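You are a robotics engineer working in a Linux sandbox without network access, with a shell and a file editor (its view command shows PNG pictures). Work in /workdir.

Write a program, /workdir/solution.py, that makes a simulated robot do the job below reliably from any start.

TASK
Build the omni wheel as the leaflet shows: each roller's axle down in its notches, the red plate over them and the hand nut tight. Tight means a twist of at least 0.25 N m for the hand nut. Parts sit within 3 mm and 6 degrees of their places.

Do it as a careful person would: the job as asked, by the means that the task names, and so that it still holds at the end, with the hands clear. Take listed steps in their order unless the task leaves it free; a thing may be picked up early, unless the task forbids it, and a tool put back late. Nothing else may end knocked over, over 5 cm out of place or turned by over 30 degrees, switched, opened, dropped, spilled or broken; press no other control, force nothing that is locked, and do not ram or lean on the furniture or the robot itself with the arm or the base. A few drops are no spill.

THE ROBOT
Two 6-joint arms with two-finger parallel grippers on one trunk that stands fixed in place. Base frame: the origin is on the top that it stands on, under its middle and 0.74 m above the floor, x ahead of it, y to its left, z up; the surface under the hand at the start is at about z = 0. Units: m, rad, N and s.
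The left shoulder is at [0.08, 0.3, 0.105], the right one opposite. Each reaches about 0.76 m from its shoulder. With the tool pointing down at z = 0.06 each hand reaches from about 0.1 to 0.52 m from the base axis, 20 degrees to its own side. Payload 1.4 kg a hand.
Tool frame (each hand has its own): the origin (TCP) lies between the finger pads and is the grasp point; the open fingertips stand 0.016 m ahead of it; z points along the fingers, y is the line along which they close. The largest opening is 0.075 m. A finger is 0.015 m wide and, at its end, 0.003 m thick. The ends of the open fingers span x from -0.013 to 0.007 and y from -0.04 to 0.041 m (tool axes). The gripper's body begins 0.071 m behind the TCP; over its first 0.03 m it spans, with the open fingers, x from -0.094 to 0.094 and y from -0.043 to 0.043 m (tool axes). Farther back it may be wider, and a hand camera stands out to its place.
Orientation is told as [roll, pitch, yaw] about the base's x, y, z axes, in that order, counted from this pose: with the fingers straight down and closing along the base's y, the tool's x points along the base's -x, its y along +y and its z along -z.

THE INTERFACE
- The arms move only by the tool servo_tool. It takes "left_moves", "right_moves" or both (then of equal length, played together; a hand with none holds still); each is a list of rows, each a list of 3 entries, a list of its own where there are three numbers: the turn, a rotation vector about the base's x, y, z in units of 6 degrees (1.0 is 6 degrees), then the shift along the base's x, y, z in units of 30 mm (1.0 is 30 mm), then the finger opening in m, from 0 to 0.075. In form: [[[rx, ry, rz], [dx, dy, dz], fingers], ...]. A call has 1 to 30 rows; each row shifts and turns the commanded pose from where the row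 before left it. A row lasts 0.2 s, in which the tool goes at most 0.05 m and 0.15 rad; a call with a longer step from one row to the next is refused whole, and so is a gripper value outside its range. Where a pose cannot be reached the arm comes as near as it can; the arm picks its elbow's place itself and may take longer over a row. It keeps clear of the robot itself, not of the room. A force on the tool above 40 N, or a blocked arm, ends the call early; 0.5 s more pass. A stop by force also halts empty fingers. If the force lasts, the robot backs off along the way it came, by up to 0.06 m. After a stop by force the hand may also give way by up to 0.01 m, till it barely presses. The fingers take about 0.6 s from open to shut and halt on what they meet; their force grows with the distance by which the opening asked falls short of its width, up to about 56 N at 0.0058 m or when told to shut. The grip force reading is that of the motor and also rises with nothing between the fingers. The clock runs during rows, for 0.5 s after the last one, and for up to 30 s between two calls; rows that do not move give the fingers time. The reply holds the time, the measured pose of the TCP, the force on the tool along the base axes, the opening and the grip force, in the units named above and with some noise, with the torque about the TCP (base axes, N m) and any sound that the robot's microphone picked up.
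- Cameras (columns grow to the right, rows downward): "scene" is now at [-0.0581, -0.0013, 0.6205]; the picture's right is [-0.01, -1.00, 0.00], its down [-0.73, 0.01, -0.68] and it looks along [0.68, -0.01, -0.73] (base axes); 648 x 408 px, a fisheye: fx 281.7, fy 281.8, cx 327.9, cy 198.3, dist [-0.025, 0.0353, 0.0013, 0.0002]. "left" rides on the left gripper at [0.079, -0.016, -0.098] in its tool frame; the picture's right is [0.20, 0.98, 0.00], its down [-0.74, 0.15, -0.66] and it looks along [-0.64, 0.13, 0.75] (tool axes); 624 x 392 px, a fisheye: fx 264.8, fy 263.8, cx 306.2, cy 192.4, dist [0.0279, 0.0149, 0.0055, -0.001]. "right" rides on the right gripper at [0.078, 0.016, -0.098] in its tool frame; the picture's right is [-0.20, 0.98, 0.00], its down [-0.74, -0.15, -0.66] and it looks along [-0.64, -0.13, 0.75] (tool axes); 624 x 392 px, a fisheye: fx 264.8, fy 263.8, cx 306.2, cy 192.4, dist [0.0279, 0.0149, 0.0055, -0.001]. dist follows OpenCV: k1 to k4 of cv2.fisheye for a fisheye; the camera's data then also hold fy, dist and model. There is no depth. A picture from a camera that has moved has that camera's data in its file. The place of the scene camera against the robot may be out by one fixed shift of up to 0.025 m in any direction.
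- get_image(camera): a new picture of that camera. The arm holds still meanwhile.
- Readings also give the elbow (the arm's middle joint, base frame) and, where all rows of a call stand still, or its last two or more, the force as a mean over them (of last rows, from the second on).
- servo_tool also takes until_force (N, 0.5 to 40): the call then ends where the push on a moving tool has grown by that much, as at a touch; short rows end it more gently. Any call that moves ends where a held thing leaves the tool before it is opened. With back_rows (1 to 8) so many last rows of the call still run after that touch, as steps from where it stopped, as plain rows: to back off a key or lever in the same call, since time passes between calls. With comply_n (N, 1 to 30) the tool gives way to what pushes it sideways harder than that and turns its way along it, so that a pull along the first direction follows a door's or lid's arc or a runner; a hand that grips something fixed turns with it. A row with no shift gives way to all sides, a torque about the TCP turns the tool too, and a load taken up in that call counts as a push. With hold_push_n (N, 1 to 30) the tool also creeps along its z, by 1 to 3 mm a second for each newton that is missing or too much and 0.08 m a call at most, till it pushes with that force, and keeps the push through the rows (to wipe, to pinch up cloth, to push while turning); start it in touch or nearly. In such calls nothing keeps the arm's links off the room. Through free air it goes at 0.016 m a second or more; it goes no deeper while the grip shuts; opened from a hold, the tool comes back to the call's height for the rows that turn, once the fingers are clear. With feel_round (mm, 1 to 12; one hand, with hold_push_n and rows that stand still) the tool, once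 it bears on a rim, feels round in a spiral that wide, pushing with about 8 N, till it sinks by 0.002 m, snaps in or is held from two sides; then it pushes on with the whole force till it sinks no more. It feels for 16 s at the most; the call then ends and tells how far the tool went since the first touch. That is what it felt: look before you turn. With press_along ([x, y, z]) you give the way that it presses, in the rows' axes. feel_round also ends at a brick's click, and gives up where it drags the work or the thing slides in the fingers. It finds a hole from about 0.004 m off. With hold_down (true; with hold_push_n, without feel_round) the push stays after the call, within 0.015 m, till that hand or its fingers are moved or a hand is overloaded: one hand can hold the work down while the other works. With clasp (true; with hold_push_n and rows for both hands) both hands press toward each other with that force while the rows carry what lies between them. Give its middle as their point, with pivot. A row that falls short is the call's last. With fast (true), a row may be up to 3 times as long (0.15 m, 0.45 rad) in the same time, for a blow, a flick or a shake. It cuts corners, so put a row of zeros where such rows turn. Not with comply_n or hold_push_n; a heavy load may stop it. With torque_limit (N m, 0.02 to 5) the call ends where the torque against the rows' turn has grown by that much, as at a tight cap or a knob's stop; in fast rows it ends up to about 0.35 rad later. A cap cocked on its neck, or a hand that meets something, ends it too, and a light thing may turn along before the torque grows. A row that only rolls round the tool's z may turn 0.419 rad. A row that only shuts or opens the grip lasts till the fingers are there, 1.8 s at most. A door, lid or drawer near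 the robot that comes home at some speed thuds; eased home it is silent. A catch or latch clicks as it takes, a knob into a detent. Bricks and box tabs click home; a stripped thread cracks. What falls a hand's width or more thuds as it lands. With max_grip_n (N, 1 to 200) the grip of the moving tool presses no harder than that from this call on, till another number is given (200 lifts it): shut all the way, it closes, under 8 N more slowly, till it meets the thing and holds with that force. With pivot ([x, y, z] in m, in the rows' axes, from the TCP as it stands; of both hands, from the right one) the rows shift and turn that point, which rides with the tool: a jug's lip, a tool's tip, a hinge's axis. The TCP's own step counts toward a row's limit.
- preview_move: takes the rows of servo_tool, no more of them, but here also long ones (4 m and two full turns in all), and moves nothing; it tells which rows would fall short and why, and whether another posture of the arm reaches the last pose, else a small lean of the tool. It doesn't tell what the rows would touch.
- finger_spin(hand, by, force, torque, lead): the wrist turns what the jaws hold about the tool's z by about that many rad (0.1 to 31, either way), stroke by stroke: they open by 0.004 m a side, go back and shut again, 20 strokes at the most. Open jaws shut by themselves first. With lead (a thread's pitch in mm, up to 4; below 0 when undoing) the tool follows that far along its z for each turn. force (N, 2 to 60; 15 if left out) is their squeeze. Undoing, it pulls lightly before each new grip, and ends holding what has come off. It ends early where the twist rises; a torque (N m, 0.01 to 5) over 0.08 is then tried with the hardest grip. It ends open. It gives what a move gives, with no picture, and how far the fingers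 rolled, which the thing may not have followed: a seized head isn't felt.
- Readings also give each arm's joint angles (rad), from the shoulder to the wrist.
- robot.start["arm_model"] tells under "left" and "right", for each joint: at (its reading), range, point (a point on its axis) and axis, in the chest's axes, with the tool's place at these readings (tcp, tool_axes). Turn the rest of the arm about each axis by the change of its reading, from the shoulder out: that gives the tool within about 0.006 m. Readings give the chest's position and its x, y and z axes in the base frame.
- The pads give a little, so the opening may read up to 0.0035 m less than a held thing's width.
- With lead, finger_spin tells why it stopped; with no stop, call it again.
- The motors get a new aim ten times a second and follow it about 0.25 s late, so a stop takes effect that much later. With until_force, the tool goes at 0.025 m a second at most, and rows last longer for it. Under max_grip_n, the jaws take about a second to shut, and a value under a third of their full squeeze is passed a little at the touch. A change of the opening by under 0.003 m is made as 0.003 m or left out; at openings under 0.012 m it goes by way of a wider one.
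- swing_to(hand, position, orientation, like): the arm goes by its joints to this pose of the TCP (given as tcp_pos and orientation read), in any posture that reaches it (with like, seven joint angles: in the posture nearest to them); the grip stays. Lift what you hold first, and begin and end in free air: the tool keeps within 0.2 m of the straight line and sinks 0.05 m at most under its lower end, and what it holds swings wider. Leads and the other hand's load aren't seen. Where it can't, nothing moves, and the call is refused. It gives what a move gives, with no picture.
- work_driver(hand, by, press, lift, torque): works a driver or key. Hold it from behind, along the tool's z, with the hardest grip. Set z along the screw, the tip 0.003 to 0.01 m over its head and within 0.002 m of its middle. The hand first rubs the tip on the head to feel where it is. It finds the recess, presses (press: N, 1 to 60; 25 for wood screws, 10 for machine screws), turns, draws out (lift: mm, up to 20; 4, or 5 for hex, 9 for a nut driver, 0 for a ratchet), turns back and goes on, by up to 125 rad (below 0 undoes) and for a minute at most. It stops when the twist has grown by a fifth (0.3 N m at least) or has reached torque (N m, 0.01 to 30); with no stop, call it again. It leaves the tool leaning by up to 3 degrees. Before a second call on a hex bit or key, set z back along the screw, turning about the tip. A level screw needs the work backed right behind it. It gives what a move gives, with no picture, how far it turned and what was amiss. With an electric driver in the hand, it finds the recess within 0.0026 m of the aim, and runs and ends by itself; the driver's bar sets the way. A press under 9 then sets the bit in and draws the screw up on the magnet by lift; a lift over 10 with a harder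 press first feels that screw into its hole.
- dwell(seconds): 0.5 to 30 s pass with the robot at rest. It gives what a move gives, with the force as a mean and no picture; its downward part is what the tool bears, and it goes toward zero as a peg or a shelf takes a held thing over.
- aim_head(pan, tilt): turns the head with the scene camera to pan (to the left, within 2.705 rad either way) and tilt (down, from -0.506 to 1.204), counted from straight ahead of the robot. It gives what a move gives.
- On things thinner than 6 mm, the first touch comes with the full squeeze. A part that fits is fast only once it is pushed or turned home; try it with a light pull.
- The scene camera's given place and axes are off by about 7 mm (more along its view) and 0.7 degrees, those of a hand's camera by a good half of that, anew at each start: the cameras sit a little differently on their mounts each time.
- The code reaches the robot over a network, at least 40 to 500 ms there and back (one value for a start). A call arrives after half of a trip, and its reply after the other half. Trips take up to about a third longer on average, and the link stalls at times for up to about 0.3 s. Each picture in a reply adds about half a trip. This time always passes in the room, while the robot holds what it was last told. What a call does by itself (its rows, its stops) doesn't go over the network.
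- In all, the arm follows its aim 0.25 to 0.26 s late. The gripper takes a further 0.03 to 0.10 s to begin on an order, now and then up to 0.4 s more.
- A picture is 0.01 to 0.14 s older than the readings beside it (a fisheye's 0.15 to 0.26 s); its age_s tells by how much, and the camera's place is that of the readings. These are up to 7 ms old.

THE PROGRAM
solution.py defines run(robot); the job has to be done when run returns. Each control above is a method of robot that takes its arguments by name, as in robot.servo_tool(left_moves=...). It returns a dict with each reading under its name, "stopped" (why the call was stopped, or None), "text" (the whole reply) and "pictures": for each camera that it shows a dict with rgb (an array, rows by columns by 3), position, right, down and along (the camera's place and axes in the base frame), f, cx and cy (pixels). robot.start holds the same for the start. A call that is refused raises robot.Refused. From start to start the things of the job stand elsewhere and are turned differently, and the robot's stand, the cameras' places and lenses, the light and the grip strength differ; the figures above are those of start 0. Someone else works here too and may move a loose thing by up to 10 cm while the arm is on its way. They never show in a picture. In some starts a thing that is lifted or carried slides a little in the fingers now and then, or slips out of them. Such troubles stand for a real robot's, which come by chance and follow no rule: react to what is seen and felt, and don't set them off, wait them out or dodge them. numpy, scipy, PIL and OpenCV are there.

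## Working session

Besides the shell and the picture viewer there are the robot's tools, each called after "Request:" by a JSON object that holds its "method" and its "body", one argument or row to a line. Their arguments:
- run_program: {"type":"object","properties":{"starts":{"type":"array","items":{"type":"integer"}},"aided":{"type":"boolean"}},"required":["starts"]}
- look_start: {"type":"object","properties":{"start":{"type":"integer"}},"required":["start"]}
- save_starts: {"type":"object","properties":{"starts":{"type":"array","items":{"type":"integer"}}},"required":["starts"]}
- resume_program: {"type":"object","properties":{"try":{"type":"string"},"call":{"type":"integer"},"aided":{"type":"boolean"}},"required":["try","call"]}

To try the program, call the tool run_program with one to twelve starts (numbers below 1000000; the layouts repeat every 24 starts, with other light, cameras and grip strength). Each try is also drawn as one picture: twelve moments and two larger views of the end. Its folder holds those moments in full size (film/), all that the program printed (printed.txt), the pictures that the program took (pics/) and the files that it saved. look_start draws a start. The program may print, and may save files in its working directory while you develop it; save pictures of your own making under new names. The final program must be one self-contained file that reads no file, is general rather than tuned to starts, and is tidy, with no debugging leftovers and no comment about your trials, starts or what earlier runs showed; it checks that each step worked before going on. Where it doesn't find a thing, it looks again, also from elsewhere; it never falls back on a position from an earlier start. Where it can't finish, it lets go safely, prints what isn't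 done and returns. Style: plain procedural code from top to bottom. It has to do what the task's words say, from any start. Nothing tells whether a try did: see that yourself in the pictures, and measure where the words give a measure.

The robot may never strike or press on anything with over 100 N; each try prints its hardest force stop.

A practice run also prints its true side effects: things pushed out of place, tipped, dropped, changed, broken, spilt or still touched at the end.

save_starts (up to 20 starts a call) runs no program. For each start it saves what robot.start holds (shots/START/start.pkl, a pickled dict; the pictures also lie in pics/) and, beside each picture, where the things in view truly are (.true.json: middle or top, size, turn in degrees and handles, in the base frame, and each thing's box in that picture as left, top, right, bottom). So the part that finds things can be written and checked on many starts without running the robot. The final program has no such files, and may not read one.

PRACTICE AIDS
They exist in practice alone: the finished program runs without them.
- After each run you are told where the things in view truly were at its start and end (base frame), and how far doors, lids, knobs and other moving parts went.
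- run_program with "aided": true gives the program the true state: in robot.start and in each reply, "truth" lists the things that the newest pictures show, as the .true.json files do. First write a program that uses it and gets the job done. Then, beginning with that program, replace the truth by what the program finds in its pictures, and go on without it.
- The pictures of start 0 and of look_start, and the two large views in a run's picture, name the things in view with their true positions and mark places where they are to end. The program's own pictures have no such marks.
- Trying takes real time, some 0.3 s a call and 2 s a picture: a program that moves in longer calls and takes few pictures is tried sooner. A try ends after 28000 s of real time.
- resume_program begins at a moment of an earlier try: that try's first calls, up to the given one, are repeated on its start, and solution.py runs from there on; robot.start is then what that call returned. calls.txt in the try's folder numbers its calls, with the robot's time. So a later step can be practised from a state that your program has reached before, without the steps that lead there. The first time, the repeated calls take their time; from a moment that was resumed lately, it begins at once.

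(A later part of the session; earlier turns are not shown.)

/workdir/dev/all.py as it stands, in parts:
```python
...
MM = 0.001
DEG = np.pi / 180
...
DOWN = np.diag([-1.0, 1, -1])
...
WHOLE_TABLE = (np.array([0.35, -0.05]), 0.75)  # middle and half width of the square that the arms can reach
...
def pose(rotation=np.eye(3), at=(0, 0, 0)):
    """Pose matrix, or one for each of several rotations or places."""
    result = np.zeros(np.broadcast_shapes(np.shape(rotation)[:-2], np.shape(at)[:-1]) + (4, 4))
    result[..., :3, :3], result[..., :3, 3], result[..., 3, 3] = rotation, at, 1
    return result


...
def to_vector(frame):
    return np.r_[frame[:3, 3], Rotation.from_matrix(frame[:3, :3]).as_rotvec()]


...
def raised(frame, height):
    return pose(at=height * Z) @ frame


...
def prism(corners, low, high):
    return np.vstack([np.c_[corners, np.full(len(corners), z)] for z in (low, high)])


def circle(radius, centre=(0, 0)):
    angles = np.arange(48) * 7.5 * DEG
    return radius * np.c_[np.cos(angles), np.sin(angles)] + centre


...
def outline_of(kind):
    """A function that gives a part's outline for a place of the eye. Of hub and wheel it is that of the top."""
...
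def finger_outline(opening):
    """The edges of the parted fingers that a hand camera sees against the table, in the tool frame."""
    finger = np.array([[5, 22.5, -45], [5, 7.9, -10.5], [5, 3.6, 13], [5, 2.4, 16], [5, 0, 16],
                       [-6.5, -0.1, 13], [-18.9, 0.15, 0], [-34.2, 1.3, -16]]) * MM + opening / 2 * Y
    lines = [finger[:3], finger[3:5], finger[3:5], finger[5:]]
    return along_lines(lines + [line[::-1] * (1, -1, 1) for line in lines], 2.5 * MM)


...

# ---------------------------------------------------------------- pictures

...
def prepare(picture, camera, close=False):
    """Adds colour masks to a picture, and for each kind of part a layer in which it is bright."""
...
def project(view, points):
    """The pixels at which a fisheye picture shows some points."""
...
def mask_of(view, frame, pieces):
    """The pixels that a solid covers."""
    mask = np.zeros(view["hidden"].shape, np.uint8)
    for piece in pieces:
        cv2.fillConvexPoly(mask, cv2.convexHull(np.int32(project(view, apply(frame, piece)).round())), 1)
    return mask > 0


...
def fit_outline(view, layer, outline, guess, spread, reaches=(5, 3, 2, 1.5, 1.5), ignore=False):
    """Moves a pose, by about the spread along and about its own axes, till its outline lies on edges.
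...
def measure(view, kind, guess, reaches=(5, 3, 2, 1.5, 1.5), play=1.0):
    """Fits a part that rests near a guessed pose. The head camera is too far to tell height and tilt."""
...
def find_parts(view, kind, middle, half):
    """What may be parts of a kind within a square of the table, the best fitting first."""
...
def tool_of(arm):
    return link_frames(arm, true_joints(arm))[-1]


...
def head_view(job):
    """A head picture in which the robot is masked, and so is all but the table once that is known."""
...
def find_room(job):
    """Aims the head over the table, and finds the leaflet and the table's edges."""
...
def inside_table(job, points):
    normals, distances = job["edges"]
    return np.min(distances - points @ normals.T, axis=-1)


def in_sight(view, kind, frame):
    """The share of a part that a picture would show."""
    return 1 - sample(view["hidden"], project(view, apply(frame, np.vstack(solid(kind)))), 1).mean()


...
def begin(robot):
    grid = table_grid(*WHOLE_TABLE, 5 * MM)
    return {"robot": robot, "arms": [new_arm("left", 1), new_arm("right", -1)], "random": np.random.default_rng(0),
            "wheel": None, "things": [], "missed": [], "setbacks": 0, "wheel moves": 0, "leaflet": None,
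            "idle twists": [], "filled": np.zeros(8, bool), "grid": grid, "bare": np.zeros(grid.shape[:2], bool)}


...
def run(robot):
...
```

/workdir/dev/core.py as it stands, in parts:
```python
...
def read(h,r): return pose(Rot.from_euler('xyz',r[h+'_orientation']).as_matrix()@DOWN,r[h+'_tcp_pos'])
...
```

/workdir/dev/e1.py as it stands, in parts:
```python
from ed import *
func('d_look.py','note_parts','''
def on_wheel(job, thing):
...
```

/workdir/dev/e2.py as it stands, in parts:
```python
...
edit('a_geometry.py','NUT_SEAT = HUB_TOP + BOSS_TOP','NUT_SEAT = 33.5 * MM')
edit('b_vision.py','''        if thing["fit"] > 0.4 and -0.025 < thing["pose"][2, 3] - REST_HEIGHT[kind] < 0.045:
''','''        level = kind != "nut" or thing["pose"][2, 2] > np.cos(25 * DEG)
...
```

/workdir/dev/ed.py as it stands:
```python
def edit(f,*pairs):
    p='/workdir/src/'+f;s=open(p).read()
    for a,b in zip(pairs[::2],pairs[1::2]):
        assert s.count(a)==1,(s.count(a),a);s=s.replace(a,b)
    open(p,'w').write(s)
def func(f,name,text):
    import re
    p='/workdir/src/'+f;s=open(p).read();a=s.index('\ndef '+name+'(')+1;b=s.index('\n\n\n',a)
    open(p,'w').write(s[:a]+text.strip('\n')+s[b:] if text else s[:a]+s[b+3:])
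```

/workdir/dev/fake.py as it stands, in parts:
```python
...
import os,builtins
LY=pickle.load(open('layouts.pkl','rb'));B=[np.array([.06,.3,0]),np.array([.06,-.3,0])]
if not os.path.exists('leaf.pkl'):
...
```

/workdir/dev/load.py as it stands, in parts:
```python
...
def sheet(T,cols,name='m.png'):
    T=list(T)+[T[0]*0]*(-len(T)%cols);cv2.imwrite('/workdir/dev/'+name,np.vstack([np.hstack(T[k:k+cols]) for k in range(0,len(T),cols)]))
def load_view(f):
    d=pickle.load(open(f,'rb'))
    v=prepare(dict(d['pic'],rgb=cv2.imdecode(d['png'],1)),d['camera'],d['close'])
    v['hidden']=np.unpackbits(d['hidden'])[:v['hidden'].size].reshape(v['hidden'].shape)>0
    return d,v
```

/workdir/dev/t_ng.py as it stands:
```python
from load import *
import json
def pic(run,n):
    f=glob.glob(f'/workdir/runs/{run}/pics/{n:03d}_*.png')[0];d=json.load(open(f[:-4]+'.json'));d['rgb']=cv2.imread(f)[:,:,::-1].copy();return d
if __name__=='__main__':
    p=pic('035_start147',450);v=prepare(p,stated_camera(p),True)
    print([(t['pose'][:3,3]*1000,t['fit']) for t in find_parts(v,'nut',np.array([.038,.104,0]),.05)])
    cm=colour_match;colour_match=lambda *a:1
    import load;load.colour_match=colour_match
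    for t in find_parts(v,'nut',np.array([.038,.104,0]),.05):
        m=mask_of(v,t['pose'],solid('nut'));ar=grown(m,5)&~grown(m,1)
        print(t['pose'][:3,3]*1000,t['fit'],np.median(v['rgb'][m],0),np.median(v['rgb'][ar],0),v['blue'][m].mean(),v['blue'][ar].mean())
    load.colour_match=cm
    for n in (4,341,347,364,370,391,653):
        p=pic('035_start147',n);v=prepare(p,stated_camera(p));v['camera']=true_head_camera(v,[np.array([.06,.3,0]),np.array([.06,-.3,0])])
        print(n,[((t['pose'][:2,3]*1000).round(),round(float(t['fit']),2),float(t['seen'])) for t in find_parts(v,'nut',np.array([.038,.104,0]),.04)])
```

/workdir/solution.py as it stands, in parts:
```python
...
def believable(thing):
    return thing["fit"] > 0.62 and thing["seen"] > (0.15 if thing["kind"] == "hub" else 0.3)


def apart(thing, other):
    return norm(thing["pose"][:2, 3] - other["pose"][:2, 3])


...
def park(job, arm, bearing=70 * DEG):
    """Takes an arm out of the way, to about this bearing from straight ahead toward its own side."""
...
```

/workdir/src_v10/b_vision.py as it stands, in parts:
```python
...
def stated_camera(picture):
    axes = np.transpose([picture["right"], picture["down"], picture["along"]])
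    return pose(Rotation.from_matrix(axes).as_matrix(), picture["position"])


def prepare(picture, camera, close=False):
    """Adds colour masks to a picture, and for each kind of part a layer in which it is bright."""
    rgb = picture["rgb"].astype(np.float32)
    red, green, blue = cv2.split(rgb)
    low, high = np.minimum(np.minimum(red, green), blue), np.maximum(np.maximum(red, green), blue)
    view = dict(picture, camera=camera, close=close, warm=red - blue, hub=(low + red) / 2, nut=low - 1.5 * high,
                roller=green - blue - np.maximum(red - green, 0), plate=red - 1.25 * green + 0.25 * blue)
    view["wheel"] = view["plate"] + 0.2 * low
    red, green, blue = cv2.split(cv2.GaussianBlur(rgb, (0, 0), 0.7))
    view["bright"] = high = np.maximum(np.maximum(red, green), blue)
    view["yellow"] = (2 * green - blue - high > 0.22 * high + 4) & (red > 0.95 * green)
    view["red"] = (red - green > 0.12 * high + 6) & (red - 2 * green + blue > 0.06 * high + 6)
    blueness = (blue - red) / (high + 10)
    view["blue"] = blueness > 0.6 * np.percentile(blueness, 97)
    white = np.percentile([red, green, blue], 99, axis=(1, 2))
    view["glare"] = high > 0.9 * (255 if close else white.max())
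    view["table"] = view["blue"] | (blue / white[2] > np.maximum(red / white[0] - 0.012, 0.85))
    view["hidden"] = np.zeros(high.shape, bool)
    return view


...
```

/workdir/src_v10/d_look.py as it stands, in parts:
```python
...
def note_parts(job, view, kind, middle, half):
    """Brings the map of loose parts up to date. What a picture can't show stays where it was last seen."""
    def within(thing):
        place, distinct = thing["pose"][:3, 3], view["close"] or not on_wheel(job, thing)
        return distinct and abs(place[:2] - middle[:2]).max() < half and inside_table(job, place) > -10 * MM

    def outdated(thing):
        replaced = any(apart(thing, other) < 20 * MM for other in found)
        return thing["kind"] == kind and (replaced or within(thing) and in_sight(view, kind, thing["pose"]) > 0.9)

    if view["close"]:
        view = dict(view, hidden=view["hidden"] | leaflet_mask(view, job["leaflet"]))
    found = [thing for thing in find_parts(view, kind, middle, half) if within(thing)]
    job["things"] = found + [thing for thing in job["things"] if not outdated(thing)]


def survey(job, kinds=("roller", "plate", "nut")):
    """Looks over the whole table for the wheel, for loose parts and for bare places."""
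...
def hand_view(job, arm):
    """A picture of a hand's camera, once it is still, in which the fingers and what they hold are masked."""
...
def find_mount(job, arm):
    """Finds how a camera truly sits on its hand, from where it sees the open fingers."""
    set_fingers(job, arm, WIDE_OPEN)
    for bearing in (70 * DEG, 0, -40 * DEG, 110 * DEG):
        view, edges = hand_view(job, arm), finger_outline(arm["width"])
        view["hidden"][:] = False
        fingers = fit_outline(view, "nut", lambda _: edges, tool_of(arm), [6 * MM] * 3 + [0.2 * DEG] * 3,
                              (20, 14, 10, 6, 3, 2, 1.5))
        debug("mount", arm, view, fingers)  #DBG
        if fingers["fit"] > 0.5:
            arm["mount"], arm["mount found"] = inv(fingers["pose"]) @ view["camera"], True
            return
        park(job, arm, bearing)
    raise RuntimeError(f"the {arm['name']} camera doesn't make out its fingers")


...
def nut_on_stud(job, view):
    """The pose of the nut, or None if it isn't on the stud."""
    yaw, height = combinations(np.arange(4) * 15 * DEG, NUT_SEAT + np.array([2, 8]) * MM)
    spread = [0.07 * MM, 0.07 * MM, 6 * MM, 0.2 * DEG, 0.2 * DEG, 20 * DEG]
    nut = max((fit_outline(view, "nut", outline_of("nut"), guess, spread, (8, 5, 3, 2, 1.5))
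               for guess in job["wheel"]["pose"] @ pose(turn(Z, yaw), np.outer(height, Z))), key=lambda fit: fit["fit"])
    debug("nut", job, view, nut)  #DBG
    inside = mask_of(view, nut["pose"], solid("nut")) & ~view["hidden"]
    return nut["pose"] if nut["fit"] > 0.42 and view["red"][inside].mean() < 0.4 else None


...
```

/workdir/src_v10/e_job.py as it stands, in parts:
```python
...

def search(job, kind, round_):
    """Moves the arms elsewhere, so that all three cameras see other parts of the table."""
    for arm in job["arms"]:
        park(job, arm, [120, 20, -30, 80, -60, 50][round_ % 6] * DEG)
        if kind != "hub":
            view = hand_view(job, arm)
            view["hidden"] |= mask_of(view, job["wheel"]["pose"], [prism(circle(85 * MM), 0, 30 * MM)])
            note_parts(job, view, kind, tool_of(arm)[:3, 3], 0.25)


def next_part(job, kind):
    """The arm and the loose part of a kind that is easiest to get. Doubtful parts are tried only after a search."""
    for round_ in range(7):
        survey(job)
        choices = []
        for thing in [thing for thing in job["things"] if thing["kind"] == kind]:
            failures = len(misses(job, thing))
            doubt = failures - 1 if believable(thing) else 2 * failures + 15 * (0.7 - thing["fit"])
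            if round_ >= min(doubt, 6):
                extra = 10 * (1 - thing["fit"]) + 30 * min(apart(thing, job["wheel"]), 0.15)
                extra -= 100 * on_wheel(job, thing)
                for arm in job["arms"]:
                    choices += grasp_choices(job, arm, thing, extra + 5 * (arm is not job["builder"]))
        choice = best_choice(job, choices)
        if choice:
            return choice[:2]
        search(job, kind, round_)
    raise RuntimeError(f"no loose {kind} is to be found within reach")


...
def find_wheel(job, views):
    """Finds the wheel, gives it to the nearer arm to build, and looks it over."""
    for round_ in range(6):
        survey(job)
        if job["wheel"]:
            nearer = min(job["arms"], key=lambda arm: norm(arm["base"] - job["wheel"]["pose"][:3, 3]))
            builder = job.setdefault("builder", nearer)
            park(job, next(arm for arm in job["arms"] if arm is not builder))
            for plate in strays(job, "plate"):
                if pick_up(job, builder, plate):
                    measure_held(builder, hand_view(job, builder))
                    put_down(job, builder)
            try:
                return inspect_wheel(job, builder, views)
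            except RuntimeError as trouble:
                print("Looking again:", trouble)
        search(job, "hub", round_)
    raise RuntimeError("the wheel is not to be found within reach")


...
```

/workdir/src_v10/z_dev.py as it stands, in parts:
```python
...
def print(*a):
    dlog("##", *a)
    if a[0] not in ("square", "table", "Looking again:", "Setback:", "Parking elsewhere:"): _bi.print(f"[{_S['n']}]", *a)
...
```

```bash
cd /workdir; cat src/a_geometry.py | sed -n 1,140p
```

```text
"""Builds the omni wheel: eight rollers into the hub, the red plate over them, the hand nut tight.

The head camera tells roughly where things lie. The hand cameras measure them by fitting their
outlines, and each such measurement also corrects the arm's joint readings. Poses are 4 x 4
matrices in the base frame unless a name says otherwise; units are m, rad and N.
"""
import cv2
import numpy as np
from numpy.linalg import inv, norm
from scipy.ndimage import map_coordinates
from scipy.sparse.csgraph import dijkstra
from scipy.spatial.transform import Rotation

MM = 0.001
DEG = np.pi / 180
X, Y, Z = np.eye(3)

# The parts; "wheel" is the hub with the plate on it. A roller's frame is at its middle, with x along
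# the axle; the others' frames are at their foot.
ROLLER_RADIUS = 12 * MM
WHEEL_RADIUS = 66 * MM
HUB_TOP = 16.3 * MM
POST_TOP = 31.5 * MM
STUD_TOP = 52 * MM
SEAT_RADIUS = 57.9 * MM
SEAT_HEIGHT = 13.6 * MM
PLATE_TOP = 7.3 * MM
BOSS_TOP = 18 * MM
NUT_TOP = 18 * MM
NUT_SEAT = 33.5 * MM
TWIST_NEEDED = 0.25
TWIST_AIMED = 0.37
LEAFLET = np.array([0.21, 0.147, 0.262])  # half its width, how far it leans back, its height
REST_HEIGHT = {"roller": ROLLER_RADIUS, "hub": 0, "wheel": 0, "plate": 0, "nut": 0}
SEEN_HEIGHT = {"roller": ROLLER_RADIUS, "hub": HUB_TOP, "wheel": HUB_TOP + PLATE_TOP, "plate": PLATE_TOP / 2,
               "nut": NUT_TOP / 2}
RADIUS = {"roller": 22 * MM, "hub": WHEEL_RADIUS, "wheel": WHEEL_RADIUS, "plate": WHEEL_RADIUS, "nut": 20 * MM}
GRIP_WIDTH = {"roller": 24 * MM, "hub": 8 * MM, "wheel": 8 * MM, "plate": 41 * MM, "nut": 36 * MM}
SYMMETRY = {"roller": 180 * DEG, "hub": 45 * DEG, "wheel": 45 * DEG, "plate": 45 * DEG, "nut": 60 * DEG}
SPOKED = ("hub", "wheel", "plate")
STUDDED = ("hub", "wheel")

# The arms. Joints: base, shoulder, elbow, wrist pitch, wrist swing, roll.
DOWN = np.diag([-1.0, 1, -1])
WRIST_TO_TOOL = np.array([0.044, 0, 0.1663])
JOINT_LOW = np.array([-2.5, -1.45, -1.1, -3.0, -1.45, -2.04])
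JOINT_HIGH = np.array([2.5, 2.0, 1.42, -0.05, 1.45, 2.04])
JOINT_LEVERS = np.array([0.45, 0.45, 0.35, 0.25, 0.18, 0.1])
READY_JOINTS = np.array([0, 0.44, -0.265, -0.175, 0, 0])  # the tool points down, straight ahead of the arm
WHOLE_TABLE = (np.array([0.35, -0.05]), 0.75)  # middle and half width of the square that the arms can reach
WIDE_OPEN = 0.075
NUT_OPENING = 0.054
HOVER = 0.05
RAKE_STROKE = 0.06


# ---------------------------------------------------------------- poses and kinematics

def turn(axis, angle):
    """Rotation matrix, or one for each of several angles."""
    return Rotation.from_rotvec(np.multiply.outer(angle, axis)).as_matrix()


def pose(rotation=np.eye(3), at=(0, 0, 0)):
    """Pose matrix, or one for each of several rotations or places."""
    result = np.zeros(np.broadcast_shapes(np.shape(rotation)[:-2], np.shape(at)[:-1]) + (4, 4))
    result[..., :3, :3], result[..., :3, 3], result[..., 3, 3] = rotation, at, 1
    return result


def from_vector(vector):
    return pose(Rotation.from_rotvec(vector[3:]).as_matrix(), vector[:3])


def to_vector(frame):
    return np.r_[frame[:3, 3], Rotation.from_matrix(frame[:3, :3]).as_rotvec()]


def apply(frame, points):
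    """Where points lie that are given in a frame, or in each of several frames."""
    origin = frame[:3, 3] if frame.ndim == 2 else frame[:, None, :3, 3]
    return np.asarray(points) @ np.swapaxes(frame[..., :3, :3], -1, -2) + origin


def raised(frame, height):
    return pose(at=height * Z) @ frame


def heading(frame):
    return np.arctan2(frame[1, 0], frame[0, 0])


def unit(vectors):
    return vectors / (norm(vectors, axis=-1, keepdims=True) + 1e-12)


def difference(start, end):
    """The shift and the turn, along the base axes, that lead from one pose to another."""
    return end[:3, 3] - start[:3, 3], to_vector(end @ inv(start))[3:]


def between(start, end, share):
    shift, spin = difference(start, end)
    return pose(turn(spin, share) @ start[:3, :3], start[:3, 3] + share * shift)


def combinations(*values):
    """Every combination of the given values, as one flat array for each."""
    return [grid.ravel() for grid in np.meshgrid(*values, indexing="ij")]


def link_frames(arm, joints):
    """The frames of upper arm, forearm, wrist and tool."""
    base, shoulder, elbow, pitch, swing, roll = np.transpose(joints)
    upper = pose(turn(Z, base), arm["base"]) @ pose(turn(Y, shoulder), (0.02, 0, 0.105))
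    fore = upper @ pose(turn(Y, elbow), (0, 0, 0.264))
    wrist = fore @ pose(turn(Y, pitch), (0.245, 0, 0.06))
    hand = wrist @ pose(turn(X, swing) @ turn(Z, roll) @ DOWN, (0, 0, -0.074))
    return upper, fore, wrist, hand @ pose(at=WRIST_TO_TOOL)


def joints_for(arm, tool):
    """The joint angles for one or several tool poses; out of reach, those of the stretched arm."""
    x, y, z = np.transpose(tool[..., :3, 3] - tool[..., :3, :3] @ WRIST_TO_TOOL - arm["base"])
    base = np.arctan2(y, x)
    rest = turn(Z, -base) @ tool[..., :3, :3] @ DOWN
    lean = np.arctan2(rest[..., 0, 2], rest[..., 2, 2])
    swing = -np.arcsin(np.clip(rest[..., 1, 2], -1, 1))
    roll = np.arctan2(rest[..., 1, 0], rest[..., 1, 1])
    ahead, up = np.hypot(x, y) - 0.02 + 0.074 * np.sin(lean), z - 0.105 + 0.074 * np.cos(lean)
    upper, fore = 0.264, np.hypot(0.245, 0.06)
    span = np.clip(np.hypot(ahead, up), 0.02, upper + fore - 1e-6)
    shoulder = np.arctan2(ahead, up) - np.arccos((upper**2 + span**2 - fore**2) / (2 * upper * span))
    elbow = np.arccos((span**2 - upper**2 - fore**2) / (2 * upper * fore)) - np.arctan2(0.245, 0.06)
    return np.stack([base, shoulder, elbow, lean - shoulder - elbow, swing, roll], axis=-1)


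# ---------------------------------------------------------------- shapes and their outlines
# A solid is a list of convex point clouds. An outline is a pair of arrays, points and tangents,
# that runs anticlockwise round the thing as the camera sees it.
```

```bash
cd /workdir/dev; cat t_recall.py; cat t_nutcol.py; sed -n 140,260p ../src/a_geometry.py | grep -n "nut" ; head -12 ../runs/043_start193/calls.txt | cut -c1-200; ls ../runs | tr '\n' ' '
```

```text
from load import *
import sys,collections
from multiprocessing import Pool
cv2.setNumThreads(1)
def one(f):
    d,v=load_view(f);out=[]
    hub=[t for t in d['truth'] if t['name'].endswith('hub')]
    for kind in('roller','plate','nut'):
        found=find_parts(v,kind,*WHOLE_TABLE);tr=[t for t in d['truth'] if t['name'].endswith(kind)]
        for t in tr:
            P=pose(turn(Z,t['yaw']*DEG),[*t['centre'][:2],REST_HEIGHT[kind]])
            if in_sight(v,kind,P)>.9 and t['centre'][2]<.03:
                m=[x['fit'] for x in found if apart(x,{'pose':P})<.03]
                out.append((kind,'ok' if m and max(m)>.62 else 'weak' if m else 'miss',f,t['centre']))
        for x in found:
            if not any(norm(x['pose'][:2,3]-t['centre'][:2])<.04 for t in tr): out.append((kind,'false' if believable(x) else 'falseweak',f,x['pose'][:3,3].round(3).tolist()))
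    return out
if __name__=='__main__':
    fs=[]
    for r in sorted(glob.glob('/workdir/runs/'+sys.argv[1])):
        g=sorted(glob.glob(r+'/v/*_survey.pkl'));fs+=g[::max(1,len(g)//5)]
    R=sum(Pool(2).map(one,fs),[])
    print(len(fs),sorted(collections.Counter(r[:2] for r in R).items()))
    for r in R:
        if r[1] in('miss','false','weak'): print(r[0],r[1],r[2][14:],r[3])
from load import *
import glob
R={True:[],False:[]}
for f in sorted(glob.glob('/workdir/runs/02[0-6]*/v/*_nut.pkl')):
    d=pickle.load(open(f,'rb'))
    pic=dict(d['pic'],rgb=cv2.imdecode(d['png'],1));v=prepare(pic,d['camera'],d['close'])
    v['hidden']=np.unpackbits(d['hidden'])[:v['hidden'].size].reshape(v['hidden'].shape)>0
    n=[t for t in d['truth'] if t['name'].endswith('nut')];h=[t for t in d['truth'] if t['name'].endswith('hub')]
    if not h: continue
    on=bool(n) and norm(np.subtract(n[0]['centre'],h[0]['centre'])[:2])<.004
    t=d['things'][0];inside=mask_of(v,t['pose'],solid('nut'))&~v['hidden']
    if inside.sum()<12: continue
    ring=grown(inside,5)&~inside&~v['hidden']
    around=np.median(v['bright'][ring]);grey=(abs(v['warm'])<0.35*v['bright']+5)
    R[on].append((t['fit'],v['red'][inside].mean(),((v['bright']<.85*around)&grey)[inside].mean(),grey[inside].mean(),(v['nut']>np.median(v['nut'][ring]))[inside].mean(),f))
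np.set_printoptions(precision=2)
for on in R:
    A=np.array([r[:5] for r in R[on]]);print(on,len(A))
    for k,n in enumerate(['fit','red','darkgrey','grey','nutlayer']): print('  ',n,np.percentile(A[:,k],[0,1,5,50,95,99,100]))
for r in sorted(R[False])[-6:]: print(np.array(r[:5]),r[5])
for r in sorted(R[True])[:6]: print(np.array(r[:5]),r[5])
25:    if kind == "nut":
82:        past_nut = np.min([norm((points + rise * rays)[:, :2], axis=1) for rise in (0.012, 0.025, 0.038)], axis=0)
83:        clear = (np.cross(rays, tangents)[:, 2] < 0.05) & (past_nut > 21 * MM)
1 1.6 s aim_head
2 2.9 s dwell
3 3.2 s get_image
4 4.7 s get_image
5 8.6 s servo_tool
6 8.9 s get_image
7 10.4 s servo_tool
8 10.7 s get_image
9 11.2 s get_image
10 24.2 s servo_tool
11 29.2 s servo_tool
12 34.3 s servo_tool
002_start1 004_start0 005_start18 005_start21 005_start9 006_start9 007_start13 008_start21 009_start21 010_start21 011_start21 012_start13 012_start18 012_start21 013_start13 013_start18 013_start21 014_start13 014_start18 014_start21 015_start18 016_start18 017_start18 018_start18 019_start0 019_start12 019_start2 019_start20 019_start22 019_start7 020_start0 021_start0 022_start0 022_start11 022_start17 022_start2 022_start22 022_start5 022_start7 023_start10 023_start14 023_start15 023_start16 023_start17 023_start19 023_start22 023_start3 023_start4 023_start6 023_start7 023_start8 024_start6 025_start8 026_start23 026_start25 026_start28 026_start30 026_start31 026_start33 026_start36 026_start37 026_start42 026_start43 026_start44 026_start45 027_start30 028_start30 029_start24 029_start26 029_start29 029_start35 029_start38 029_start39 030_start100 030_start101 030_start102 030_start103 030_start104 030_start105 030_start106 030_start107 030_start108 030_start109 030_start110 030_start111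 031_start101 032_start101 032_start17 032_start29 032_start41 032_start5 032_start53 033_start112 033_start113 033_start114 033_start115 033_start116 033_start117 033_start118 033_start119 033_start120 033_start121 033_start122 033_start123 034_start124 034_start125 034_start126 034_start127 034_start128 034_start129 034_start130 034_start131 034_start132 034_start133 034_start134 034_start135 035_start136 035_start137 035_start138 035_start139 035_start140 035_start141 035_start143 035_start147 035_start149 035_start150 035_start155 035_start159 036_start150 037_start139 038_start150 039_start150 040_start160 040_start161 040_start162 040_start163 040_start164 040_start165 040_start167 040_start171 040_start173 040_start174 040_start179 040_start183 041_start142 041_start144 041_start145 041_start146 041_start148 041_start151 041_start152 041_start153 041_start154 041_start156 041_start157 041_start158 042_start157 043_start157 043_start192 043_start193 043_start194 043_start195 043_start196 043_start197 043_start198 043_start199 043_start200 043_start201 043_start202 
```

```bash
cd /workdir/dev; cat > mk_heads.py <<'E'
from t_ng import *
import load,os
from multiprocessing import Pool
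cv2.setNumThreads(1)
LY=pickle.load(open('layouts.pkl','rb'))
load.print=lambda *a:None; load.debug=lambda *a:None; load.command=lambda *a,**k:None
class R:
    def __init__(s,p): s.p=p
    def get_image(s,camera): return {'pictures':{'scene':s.p}}
def one(run):
    try:
        p=pic(run,4)
        if p['rgb'].shape[1]!=648: return None
        job=begin(R(p))
        for a in job['arms']: a.update(read=pose(DOWN,(.397,.297*a['side'],.119)),width=.075)
        find_room(job);v=head_view(job)
        return dict(run=run,pic=p,camera=v['camera'],hidden=v['hidden'],edges=job['edges'],truth=LY[int(run.split('start')[1])%24])
    except Exception as e: print(run,repr(e))
if __name__=='__main__':
    by={}
    for r in sorted(os.listdir('../runs')):
        if r>'022' and os.path.exists(f'../runs/{r}/pics/004_scene.png') and os.path.exists(f'../runs/{r}/pics/003_scene.png'): by.setdefault(r.split('_')[1],r)
    D=[d for d in Pool(2).map(one,by.values()) if d];print(len(D));pickle.dump(D,open('heads.pkl','wb'))
E
time OMP_NUM_THREADS=1 python mk_heads.py | tail
cat > t_heads.py <<'E'
from load import *
D=pickle.load(open('heads.pkl','rb'));T=[]
for d in D:
    v=prepare(d['pic'],d['camera']);t=[t for t in d['truth'] if t['name'].endswith('nut')][0]
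    u=project(v,np.array(t['centre']))-20
    im=cv2.warpAffine(v['rgb'][:,:,::-1].copy(),np.float32([[2.5,0,-u[0]*2.5],[0,2.5,-u[1]*2.5]]),(100,100),flags=cv2.INTER_CUBIC)
    cv2.putText(im,d['run'].split('start')[1],(2,10),0,.35,(0,0,255),1);T.append(im)
sheet(T,14)
E
python t_heads.py
```

```text
119
real	0m40.546s
user	1m10.677s
sys	0m3.815s
```

View /workdir/dev/m.png

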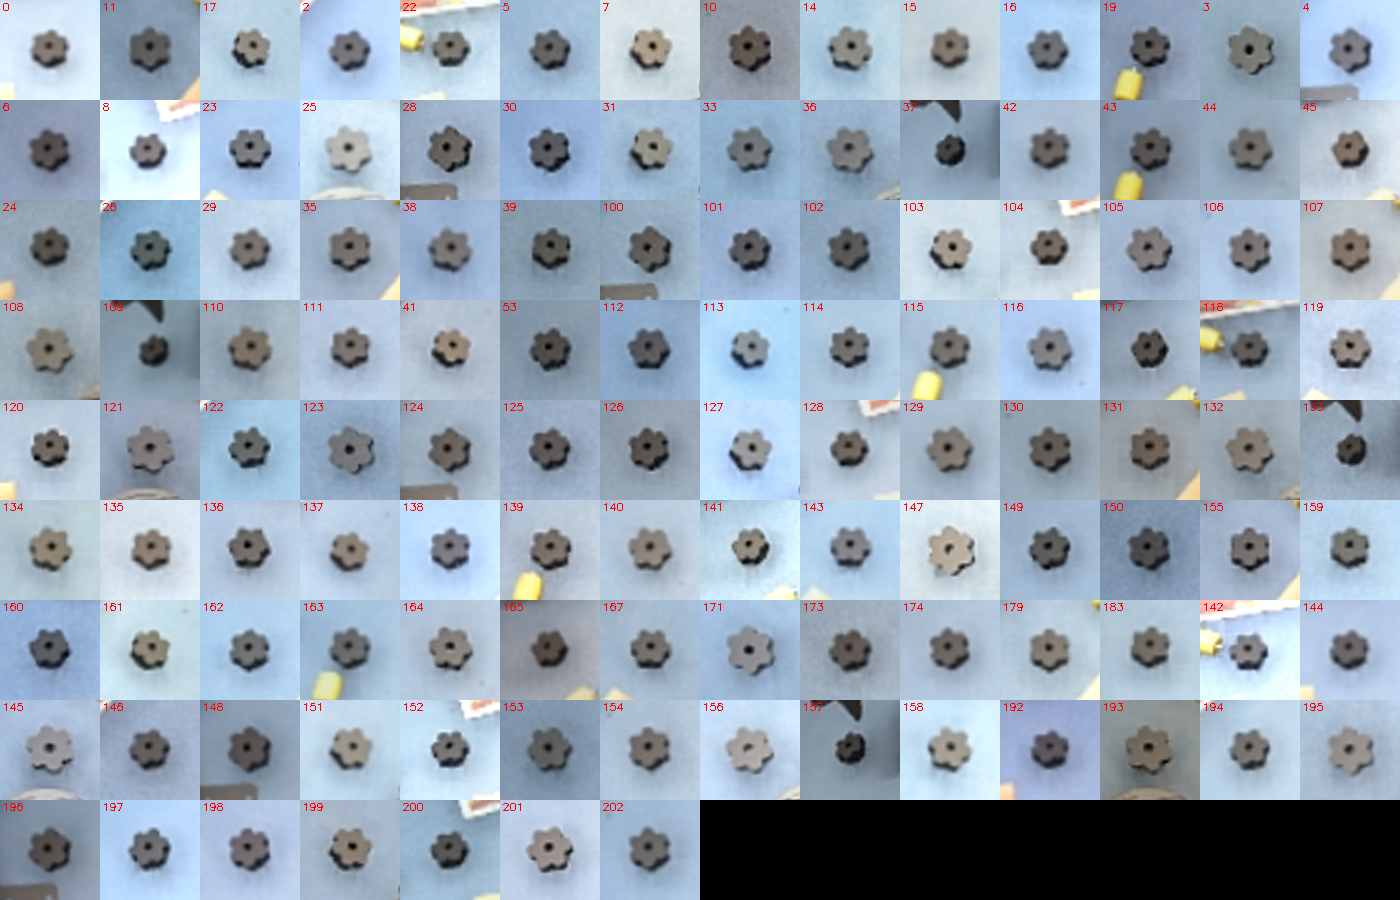

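```bash
cd /workdir/dev; cat > t_heads2.py <<'E'
from load import *
import load,sys,collections
from multiprocessing import Pool
cv2.setNumThreads(1)
D=pickle.load(open('heads.pkl','rb'))
def layer(rgb,w):
    c=rgb.astype(np.float32)*np.float32(w);return c.min(2)-1.5*c.max(2)
def one(a):
    i,w=a;d=D[i];v=prepare(d['pic'],d['camera']);v['hidden']=d['hidden']
    if w: v['nut']=layer(v['rgb'],w)
    t=[t for t in d['truth'] if t['name'].endswith('nut')][0];h=d['truth'][0]
    v['hidden']=v['hidden']|mask_of(v,pose(at=[*h['centre'][:2],0]),[prism(circle(70*MM),10*MM,22*MM)])
    F=[f for f in find_parts(v,'nut',*WHOLE_TABLE) if inside_table(d,f['pose'][:3,3])>-.01]
    ok=[f['fit'] for f in F if norm(f['pose'][:2,3]-t['centre'][:2])<.02]
    return d['run'].split('start')[1],max(ok+[0]),[(round(f['fit'],2),(f['pose'][:2,3]*100).round()) for f in F if norm(f['pose'][:2,3]-t['centre'][:2])>=.02],in_sight(v,'nut',pose(at=[*t['centre'][:2],0]))
if __name__=='__main__':
    for w in eval(sys.argv[1]):
        R=Pool(2).map(one,[(i,w) for i in range(len(D))])
        print(w,'low:',[(r[0],round(float(r[1]),2)) for r in R if r[1]<.66 and r[3]>.5],'false',sum(len(r[2]) for r in R),'strong',sum(f[0]>.62 for r in R for f in r[2]))
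E
time OMP_NUM_THREADS=1 python t_heads2.py "[None,(.85,.92,1),(.8,.9,1),(.7,.85,1)]" | cut -c1-600
```

```text
None low: [('8', 0.61), ('109', 0.62), ('147', 0.6), ('193', 0.0)] false 23 strong 0
(0.85, 0.92, 1) low: [('8', 0.64), ('109', 0.62)] false 35 strong 0
(0.8, 0.9, 1) low: [('8', 0.64), ('109', 0.62)] false 39 strong 0
(0.7, 0.85, 1) low: [('8', 0.65), ('109', 0.63)] false 37 strong 0
real	3m19.983s
user	6m29.042s
sys	0m5.379s
```

```bash
cd /workdir/dev; ls ../runs/*/v 2>/dev/null | grep pkl | sed 's/^[0-9]*_//' | sort | uniq -c; grep -n "def debug" -A45 ../src/z_dev.py | grep -n "mount\|\"nut\"\|learn\|_save\|dump" | head; cat > t_close.py <<'E'
from load import *
import sys
from multiprocessing import Pool
cv2.setNumThreads(1)
def layer(rgb,w):
    c=rgb.astype(np.float32)*np.float32(w);return c.min(2)-1.5*c.max(2)
W=(.85,.92,1)
def one(f):
    d=pickle.load(open(f,'rb'));tag=f.split('_')[-1][:-4]
    if not d['things']: return
    t=d['things'][0]
    if tag in('learn','held') and t.get('kind')!='nut': return
    d,v=load_view(f);v['nut']=layer(v['rgb'],(1,1,1));u=dict(v,nut=layer(v['rgb'],W));R=[]
    for x in (v,u):
        if tag=='mount':
            e=finger_outline(.075);R.append(fit_outline(x,'nut',lambda _:e,t['pose']@pose(at=(.002,.002,0)),[6*MM]*3+[.2*DEG]*3,(20,14,10,6,3,2,1.5)))
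        elif tag=='nut':
            R.append(fit_outline(x,'nut',outline_of('nut'),raised(t['pose'],2*MM),[.07*MM,.07*MM,6*MM,.2*DEG,.2*DEG,20*DEG],(8,5,3,2,1.5)))
        else: R.append(measure(x,'nut',t['pose']@pose(at=(.001,.001,0))))
    if tag=='nut' and t['fit']<.42: tag='nonut'
    return tag,R[0]['fit'],R[1]['fit'],*(to_vector(inv(R[0]['pose'])@R[1]['pose'])[:3]*1000),f
if __name__=='__main__':
    fs=[f for k in('mount','nut','learn','held') for f in glob.glob(f'/workdir/runs/0[234]*/v/*_{k}.pkl') if f>'/workdir/runs/022']
    R=[r for r in Pool(2).map(one,fs) if r];np.set_printoptions(precision=2)
    for tag in sorted({r[0] for r in R}):
        A=np.array([r[1:6] for r in R if r[0]==tag]);print(tag,len(A))
        for k,n in enumerate(['old','new','dx','dy','dz']): print('   ',n,np.percentile(A[:,k],[0,1,5,50,95,99,100]))
E
time OMP_NUM_THREADS=1 python t_close.py | head -40
```

```text
   2209 held.pkl
   5568 learn.pkl
    199 missing.pkl
    124 mount.pkl
    651 nut.pkl
   1625 survey.pkl
4:35-    elif tag == "mount":
5:36-        arm, view, f = a; dlog("mount", arm["name"], round(f["fit"], 2), _mm(inv(tool_of(arm)) @ f["pose"])); _keep(tag, view, arm=arm)
6:37-    elif tag == "learn":
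8:39-        dlog("learn", f["kind"], f"fit {f['fit']:.2f} seen {f['seen']:.2f} sur {sur:.0f} miss", np.r_[miss[:3] / MM, miss[3:] / DEG], "err", arm["errors"] / DEG, "at", _mm(L), (t["centre"], t["yaw"], t["tilt"]) if t else "")
11:42-        arm, view, f, u = a; H = arm["mount"] @ inv(view["camera"]) @ f["pose"]; t = _true(f["kind"], f["pose"][:3, 3])
23:54-    elif tag == "nut":
24:55-        job, view, f = a; t = _true("nut", np.zeros(3)); h = _true("hub", np.zeros(3)); dlog("nut", round(f["fit"], 2), _mm(inv(job["wheel"]["pose"]) @ f["pose"]), *[(x["centre"], x["yaw"], x["tilt"]) for x in (t, h) if x]); _keep(tag, view, things=[dict(f, kind="nut")])
28:59-        job = a[0]; _S["job"] = job; dlog("MARK", *a[1:], round(_tm.time() - _S["t0"])); _pk.dump({k: v for k, v in job.items() if k != "robot"}, open(f"job{_S['n']}.pkl", "wb"))multiprocessing.pool.RemoteTraceback: 
"""
Traceback (most recent call last):
  File "/workdir/dev/t_close.py", line 10, in one
    if not d['things']: return
           ~^^^^^^^^^^
KeyError: 'things'
"""

The above exception was the direct cause of the following exception:

Traceback (most recent call last):
  File "/workdir/dev/t_close.py", line 24, in <module>
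    R=[r for r in Pool(2).map(one,fs) if r];np.set_printoptions(precision=2)
                  ~~~~~~~~~~~^^^^^^^^
KeyError: 'things'

real	0m26.205s
user	0m27.315s
sys	0m3.186s
```

```bash
cd /workdir/dev; grep -n "def _keep" -A8 ../src/z_dev.py | cut -c1-330; python - <<'E'
import pickle,glob
d=pickle.load(open(sorted(glob.glob('/workdir/runs/034*/v/*_mount.pkl'))[0],'rb'));print(d.keys(),d['arm'].keys())
E
```

```text
27:def _keep(tag, view, **k):
28-    if KEEP:
29-        _os.makedirs("v", exist_ok=True)
30-        pic = {a: view[a] for a in ("f", "fy", "cx", "cy", "dist", "position", "right", "down", "along")}
31-        _pk.dump(dict(pic=pic, png=cv2.imencode(".png", view["rgb"])[1], camera=view["camera"], close=view["close"], hidden=np.packbits(view["hidden"]), truth=_S["truth"], **k), open(f"v/{_S['n']:04d}_{tag}.pkl", "wb"))
32-def debug(tag, *a):
33-    if tag == "survey":
34-        job, view = a; dlog("survey", *[f"{t['kind'][0]}{t['fit']:.2f}{(t['pose'][:2,3]*1000).round()}" for t in filter(None, [job["wheel"]] + job["things"])]); _keep(tag, view, things=job["things"])
35-    elif tag == "mount":Traceback (most recent call last):
  File "<stdin>", line 2, in <module>
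IndexError: list index out of range
```

```bash
cd /workdir/dev; python - <<'E'
s=open('t_close.py').read()
s=s.replace("    if not d['things']: return\n","    if tag=='mount': d['things']=[{'pose':tool_of(d['arm'])}]\n    if not d.get('things'): return\n").replace("t['pose']@pose(at=(.002,.002,0))","t['pose']").replace("finger_outline(.075)","finger_outline(d['arm']['width'])")
open('t_close.py','w').write(s)
E
time OMP_NUM_THREADS=1 python t_close.py 2>&1 | tail -40
```

```text
held 144
    old [0.44 0.44 0.48 0.9  0.98 0.99 1.  ]
    new [0.4  0.44 0.48 0.9  0.98 0.99 1.  ]
    dx [-0.65 -0.4  -0.08  0.    0.13  0.6   0.86]
    dy [-0.73 -0.4  -0.08 -0.    0.07  0.2   0.26]
    dz [-0.67 -0.29 -0.13 -0.    0.09  0.56  0.85]
learn 138
    old [0.61 0.66 0.7  0.94 0.99 0.99 1.  ]
    new [0.6  0.66 0.7  0.94 0.99 0.99 1.  ]
    dx [-0.94 -0.15 -0.02 -0.    0.01  0.03  0.04]
    dy [-0.09 -0.02 -0.01  0.    0.02  0.11  1.49]
    dz [-0.04 -0.04 -0.02 -0.    0.02  0.09  1.59]
mount 90
    old [0.77 0.79 0.88 0.99 1.   1.   1.  ]
    new [0.67 0.69 0.8  0.97 1.   1.   1.  ]
    dx [-0.25 -0.16 -0.07  0.    0.05  0.2   0.71]
    dy [-0.21 -0.15 -0.04  0.01  0.04  0.05  0.06]
    dz [-1.52 -0.41 -0.17  0.    0.19  0.26  0.42]
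nonut 131
    old [0.01 0.02 0.1  0.24 0.41 0.43 0.43]
    new [0.04 0.05 0.09 0.22 0.42 0.47 0.47]
    dx [-0.1  -0.08 -0.05 -0.    0.06  0.1   0.11]
    dy [-0.09 -0.07 -0.05  0.    0.05  0.06  0.07]
    dz [-9.24 -4.28 -1.69 -0.02  5.76 15.87 18.98]
nut 501
    old [0.31 0.41 0.45 0.74 0.88 0.95 0.98]
    new [0.34 0.42 0.46 0.78 0.9  0.96 0.99]
    dx [-0.08 -0.05 -0.03 -0.    0.02  0.03  0.04]
    dy [-0.04 -0.02 -0.01  0.    0.03  0.04  0.06]
    dz [-0.46 -0.22 -0.09  0.01  0.06  0.09  1.07]
real	1m4.727s
user	1m25.215s
sys	0m5.669s
```

```bash
cd /workdir/dev; python - <<'E'
from ed import *
edit('b_vision.py','''hub=(low + red) / 2, nut=low - 1.5 * high,''','''hub=(low + red) / 2, dark=low - 1.5 * high,''',
'''    view["wheel"] = view["plate"] + 0.2 * low
''','''    view["wheel"] = view["plate"] + 0.2 * low
    cooled = rgb * np.float32([0.85, 0.92, 1])  # a glinting nut is hardly darker than the table, but warmer
    view["nut"] = cooled.min(axis=2) - 1.5 * cooled.max(axis=2)
''')
edit('d_look.py','fit_outline(view, "nut", lambda _: edges','fit_outline(view, "dark", lambda _: edges','max((fit_outline(view, "nut", outline_of("nut")','max((fit_outline(view, "dark", outline_of("nut")')
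E
grep -n '"nut"\]\|"dark"' ../src/[a-y]*.py | cut -c1-170; python pics.py 043_start193 430 432 360 329; cat > t_193b.py <<'E'
from t_ng import *
for n in (430,432,360,329):
    p=pic('043_start193',n);v=prepare(p,stated_camera(p),True)
    for L in ('dark','nut'):
        u=dict(v,nut=v[L])
        print(n,L,project(v,np.array([.088,-.014,.009])),[((t['pose'][:3,3]*1000).round(),round(float(t['fit']),2)) for t in find_parts(u,'nut',np.array([.088,-.014,0]),.06)])
E
python t_193b.py; grep -n "def park" -A22 ../src/c_motion.py
```

```text
../src/b_vision.py:17:    view["nut"] = cooled.min(axis=2) - 1.5 * cooled.max(axis=2)
../src/d_look.py:107:        fingers = fit_outline(view, "dark", lambda _: edges, tool_of(arm), [6 * MM] * 3 + [0.2 * DEG] * 3,
../src/d_look.py:251:    nut = max((fit_outline(view, "dark", outline_of("nut"), guess, spread, (8, 5, 3, 2, 1.5))
../src/e_job.py:376:    if abs(arm["width"] - GRIP_WIDTH["nut"]) > 5 * MM:
../src/e_job.py:418:        centre, start = nut[:3, 3] + len(firm) * MM * Z, first - (first - heading(nut)) % SYMMETRY["nut"]
430 dark [143.8 133. ] [(array([ 79., -38.,  -5.]), 0.93)]
430 nut [143.8 133. ] [(array([ 79., -38.,  -5.]), 0.93), (array([  3., -51.,  26.]), 0.47)]
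432 dark [ 559.9 -110. ] []
432 nut [ 559.9 -110. ] []
360 dark [541.2 -60.4] []
360 nut [541.2 -60.4] []
329 dark [-29.8 -37. ] []
329 nut [-29.8 -37. ] []
241:def park(job, arm, bearing=70 * DEG):
242-    """Takes an arm out of the way, to about this bearing from straight ahead toward its own side."""
243-    angle, reach, height = combinations(np.arange(-60, 131, 10) * DEG, [0.2, 0.25, 0.3], [0.09, 0.13])
244-    tools = pose(turn(Z, angle * arm["side"]), arm["base"]) @ pose(DOWN, np.c_[reach, 0 * reach, height])
245-    costs = 4 * effort(job, arm, raised(tools, -HOVER / 2), WIDE_OPEN) + 1.5 * abs(angle - bearing)
246-    for choice in np.argsort(costs)[:np.isfinite(costs).sum():4][:5]:
247-        try:
248-            return travel(job, arm, tools[choice])
249-        except RuntimeError as trouble:
250-            print("Parking elsewhere:", trouble)
251-
252-
```

View /workdir/dev/m.png

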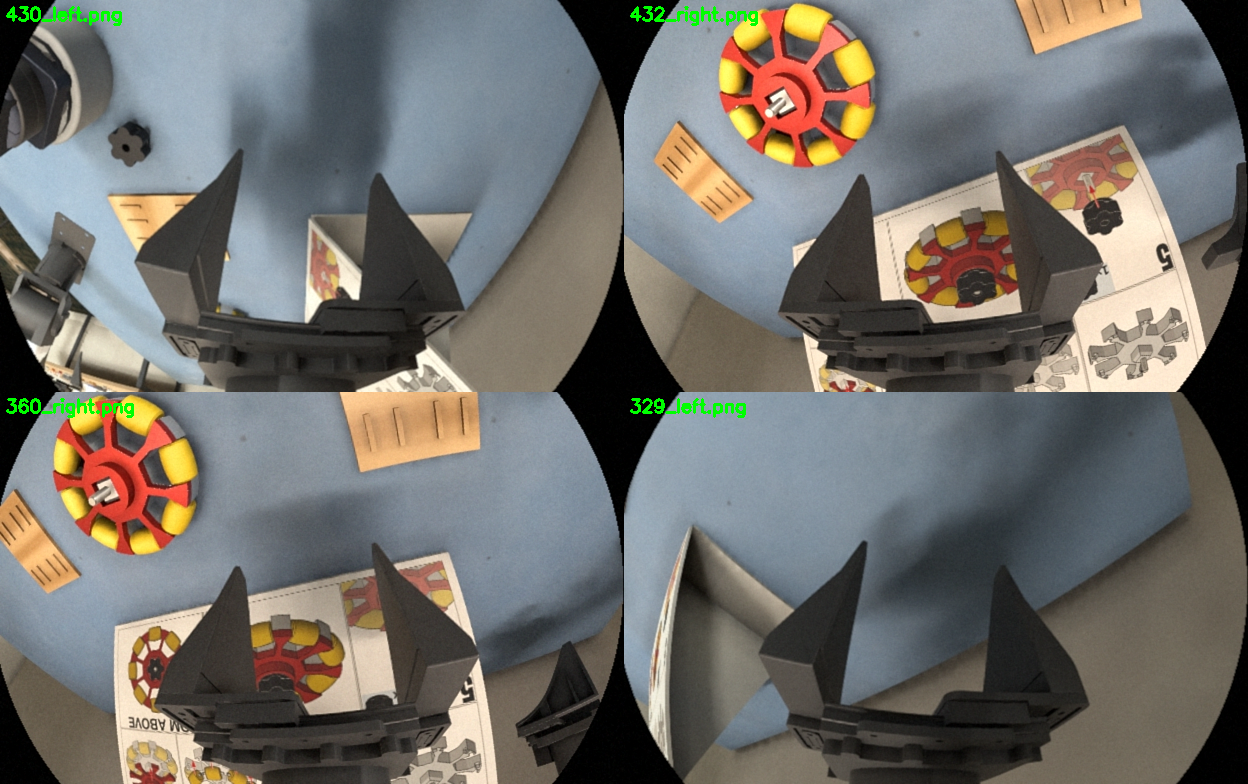

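```bash
cd /workdir/dev; python - <<'E'
from ed import *
edit('d_look.py','''    """Brings the map of loose parts up to date. What a picture can't show stays where it was last seen."""''','''    """Puts the loose parts in a picture on the map, and gives them. What it can't show stays where it was last seen."""''',
'''if not outdated(thing)]
''','''if not outdated(thing)]
    return found
''')
func('e_job.py','search','''def search(job, kind, round_):
    """Moves the arms elsewhere and looks with all three cameras. What a hand sees clearly counts without the head."""
    seen = []
    for arm in job["arms"]:
        park(job, arm, [120, 20, -30, 80, -60, 50][round_ % 6] * DEG)
        if kind != "hub":
            view = hand_view(job, arm)
            view["hidden"] |= mask_of(view, job["wheel"]["pose"], [prism(circle(85 * MM), 0, 30 * MM)])
            seen += note_parts(job, view, kind, tool_of(arm)[:3, 3], 0.25)
    survey(job)
    for thing in seen:
        mapped = any(believable(other) and apart(thing, other) < 45 * MM for other in job["things"])
        if thing["fit"] > 0.78 and not mapped:
            job["things"].append(thing)
''')
edit('e_job.py','''    for round_ in range(7):
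        survey(job)
''','''    survey(job)
    for round_ in range(7):
''','''    for round_ in range(6):
        survey(job)
''','''    survey(job)
    for round_ in range(6):
''')
E
cat > x_blind.py <<'E'
_prep = prepare
def prepare(picture, camera, close=False):
    v = _prep(picture, camera, close)
    if not close: v["nut"] = v["dark"]
    return v
E
cd ..; cat build.sh; grep -n "^def search" -B3 -A20 src/e_job.py; ./build.sh dev/x_blind.py; tail -6 solution.py
```

```text
#!/bin/bash
# usage: build.sh extra.py  -> development solution.py
cd /workdir; cat src/[a-y]_*.py src/z_dev.py "$@" > solution.py; python -m py_compile solution.py
186-    let_go(job, arm, 14 * MM)
187-
188-
189:def search(job, kind, round_):
190-    """Moves the arms elsewhere and looks with all three cameras. What a hand sees clearly counts without the head."""
191-    seen = []
192-    for arm in job["arms"]:
193-        park(job, arm, [120, 20, -30, 80, -60, 50][round_ % 6] * DEG)
194-        if kind != "hub":
195-            view = hand_view(job, arm)
196-            view["hidden"] |= mask_of(view, job["wheel"]["pose"], [prism(circle(85 * MM), 0, 30 * MM)])
197-            seen += note_parts(job, view, kind, tool_of(arm)[:3, 3], 0.25)
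198-    survey(job)
199-    for thing in seen:
200-        mapped = any(believable(other) and apart(thing, other) < 45 * MM for other in job["things"])
201-        if thing["fit"] > 0.78 and not mapped:
202-            job["things"].append(thing)
203-
204-
205-def next_part(job, kind):
206-    """The arm and the loose part of a kind that is easiest to get. Doubtful parts are tried only after a search."""
207-    survey(job)
208-    for round_ in range(7):
209-        choices = []
KEEP = True
_prep = prepare
def prepare(picture, camera, close=False):
    v = _prep(picture, camera, close)
    if not close: v["nut"] = v["dark"]
    return v
```

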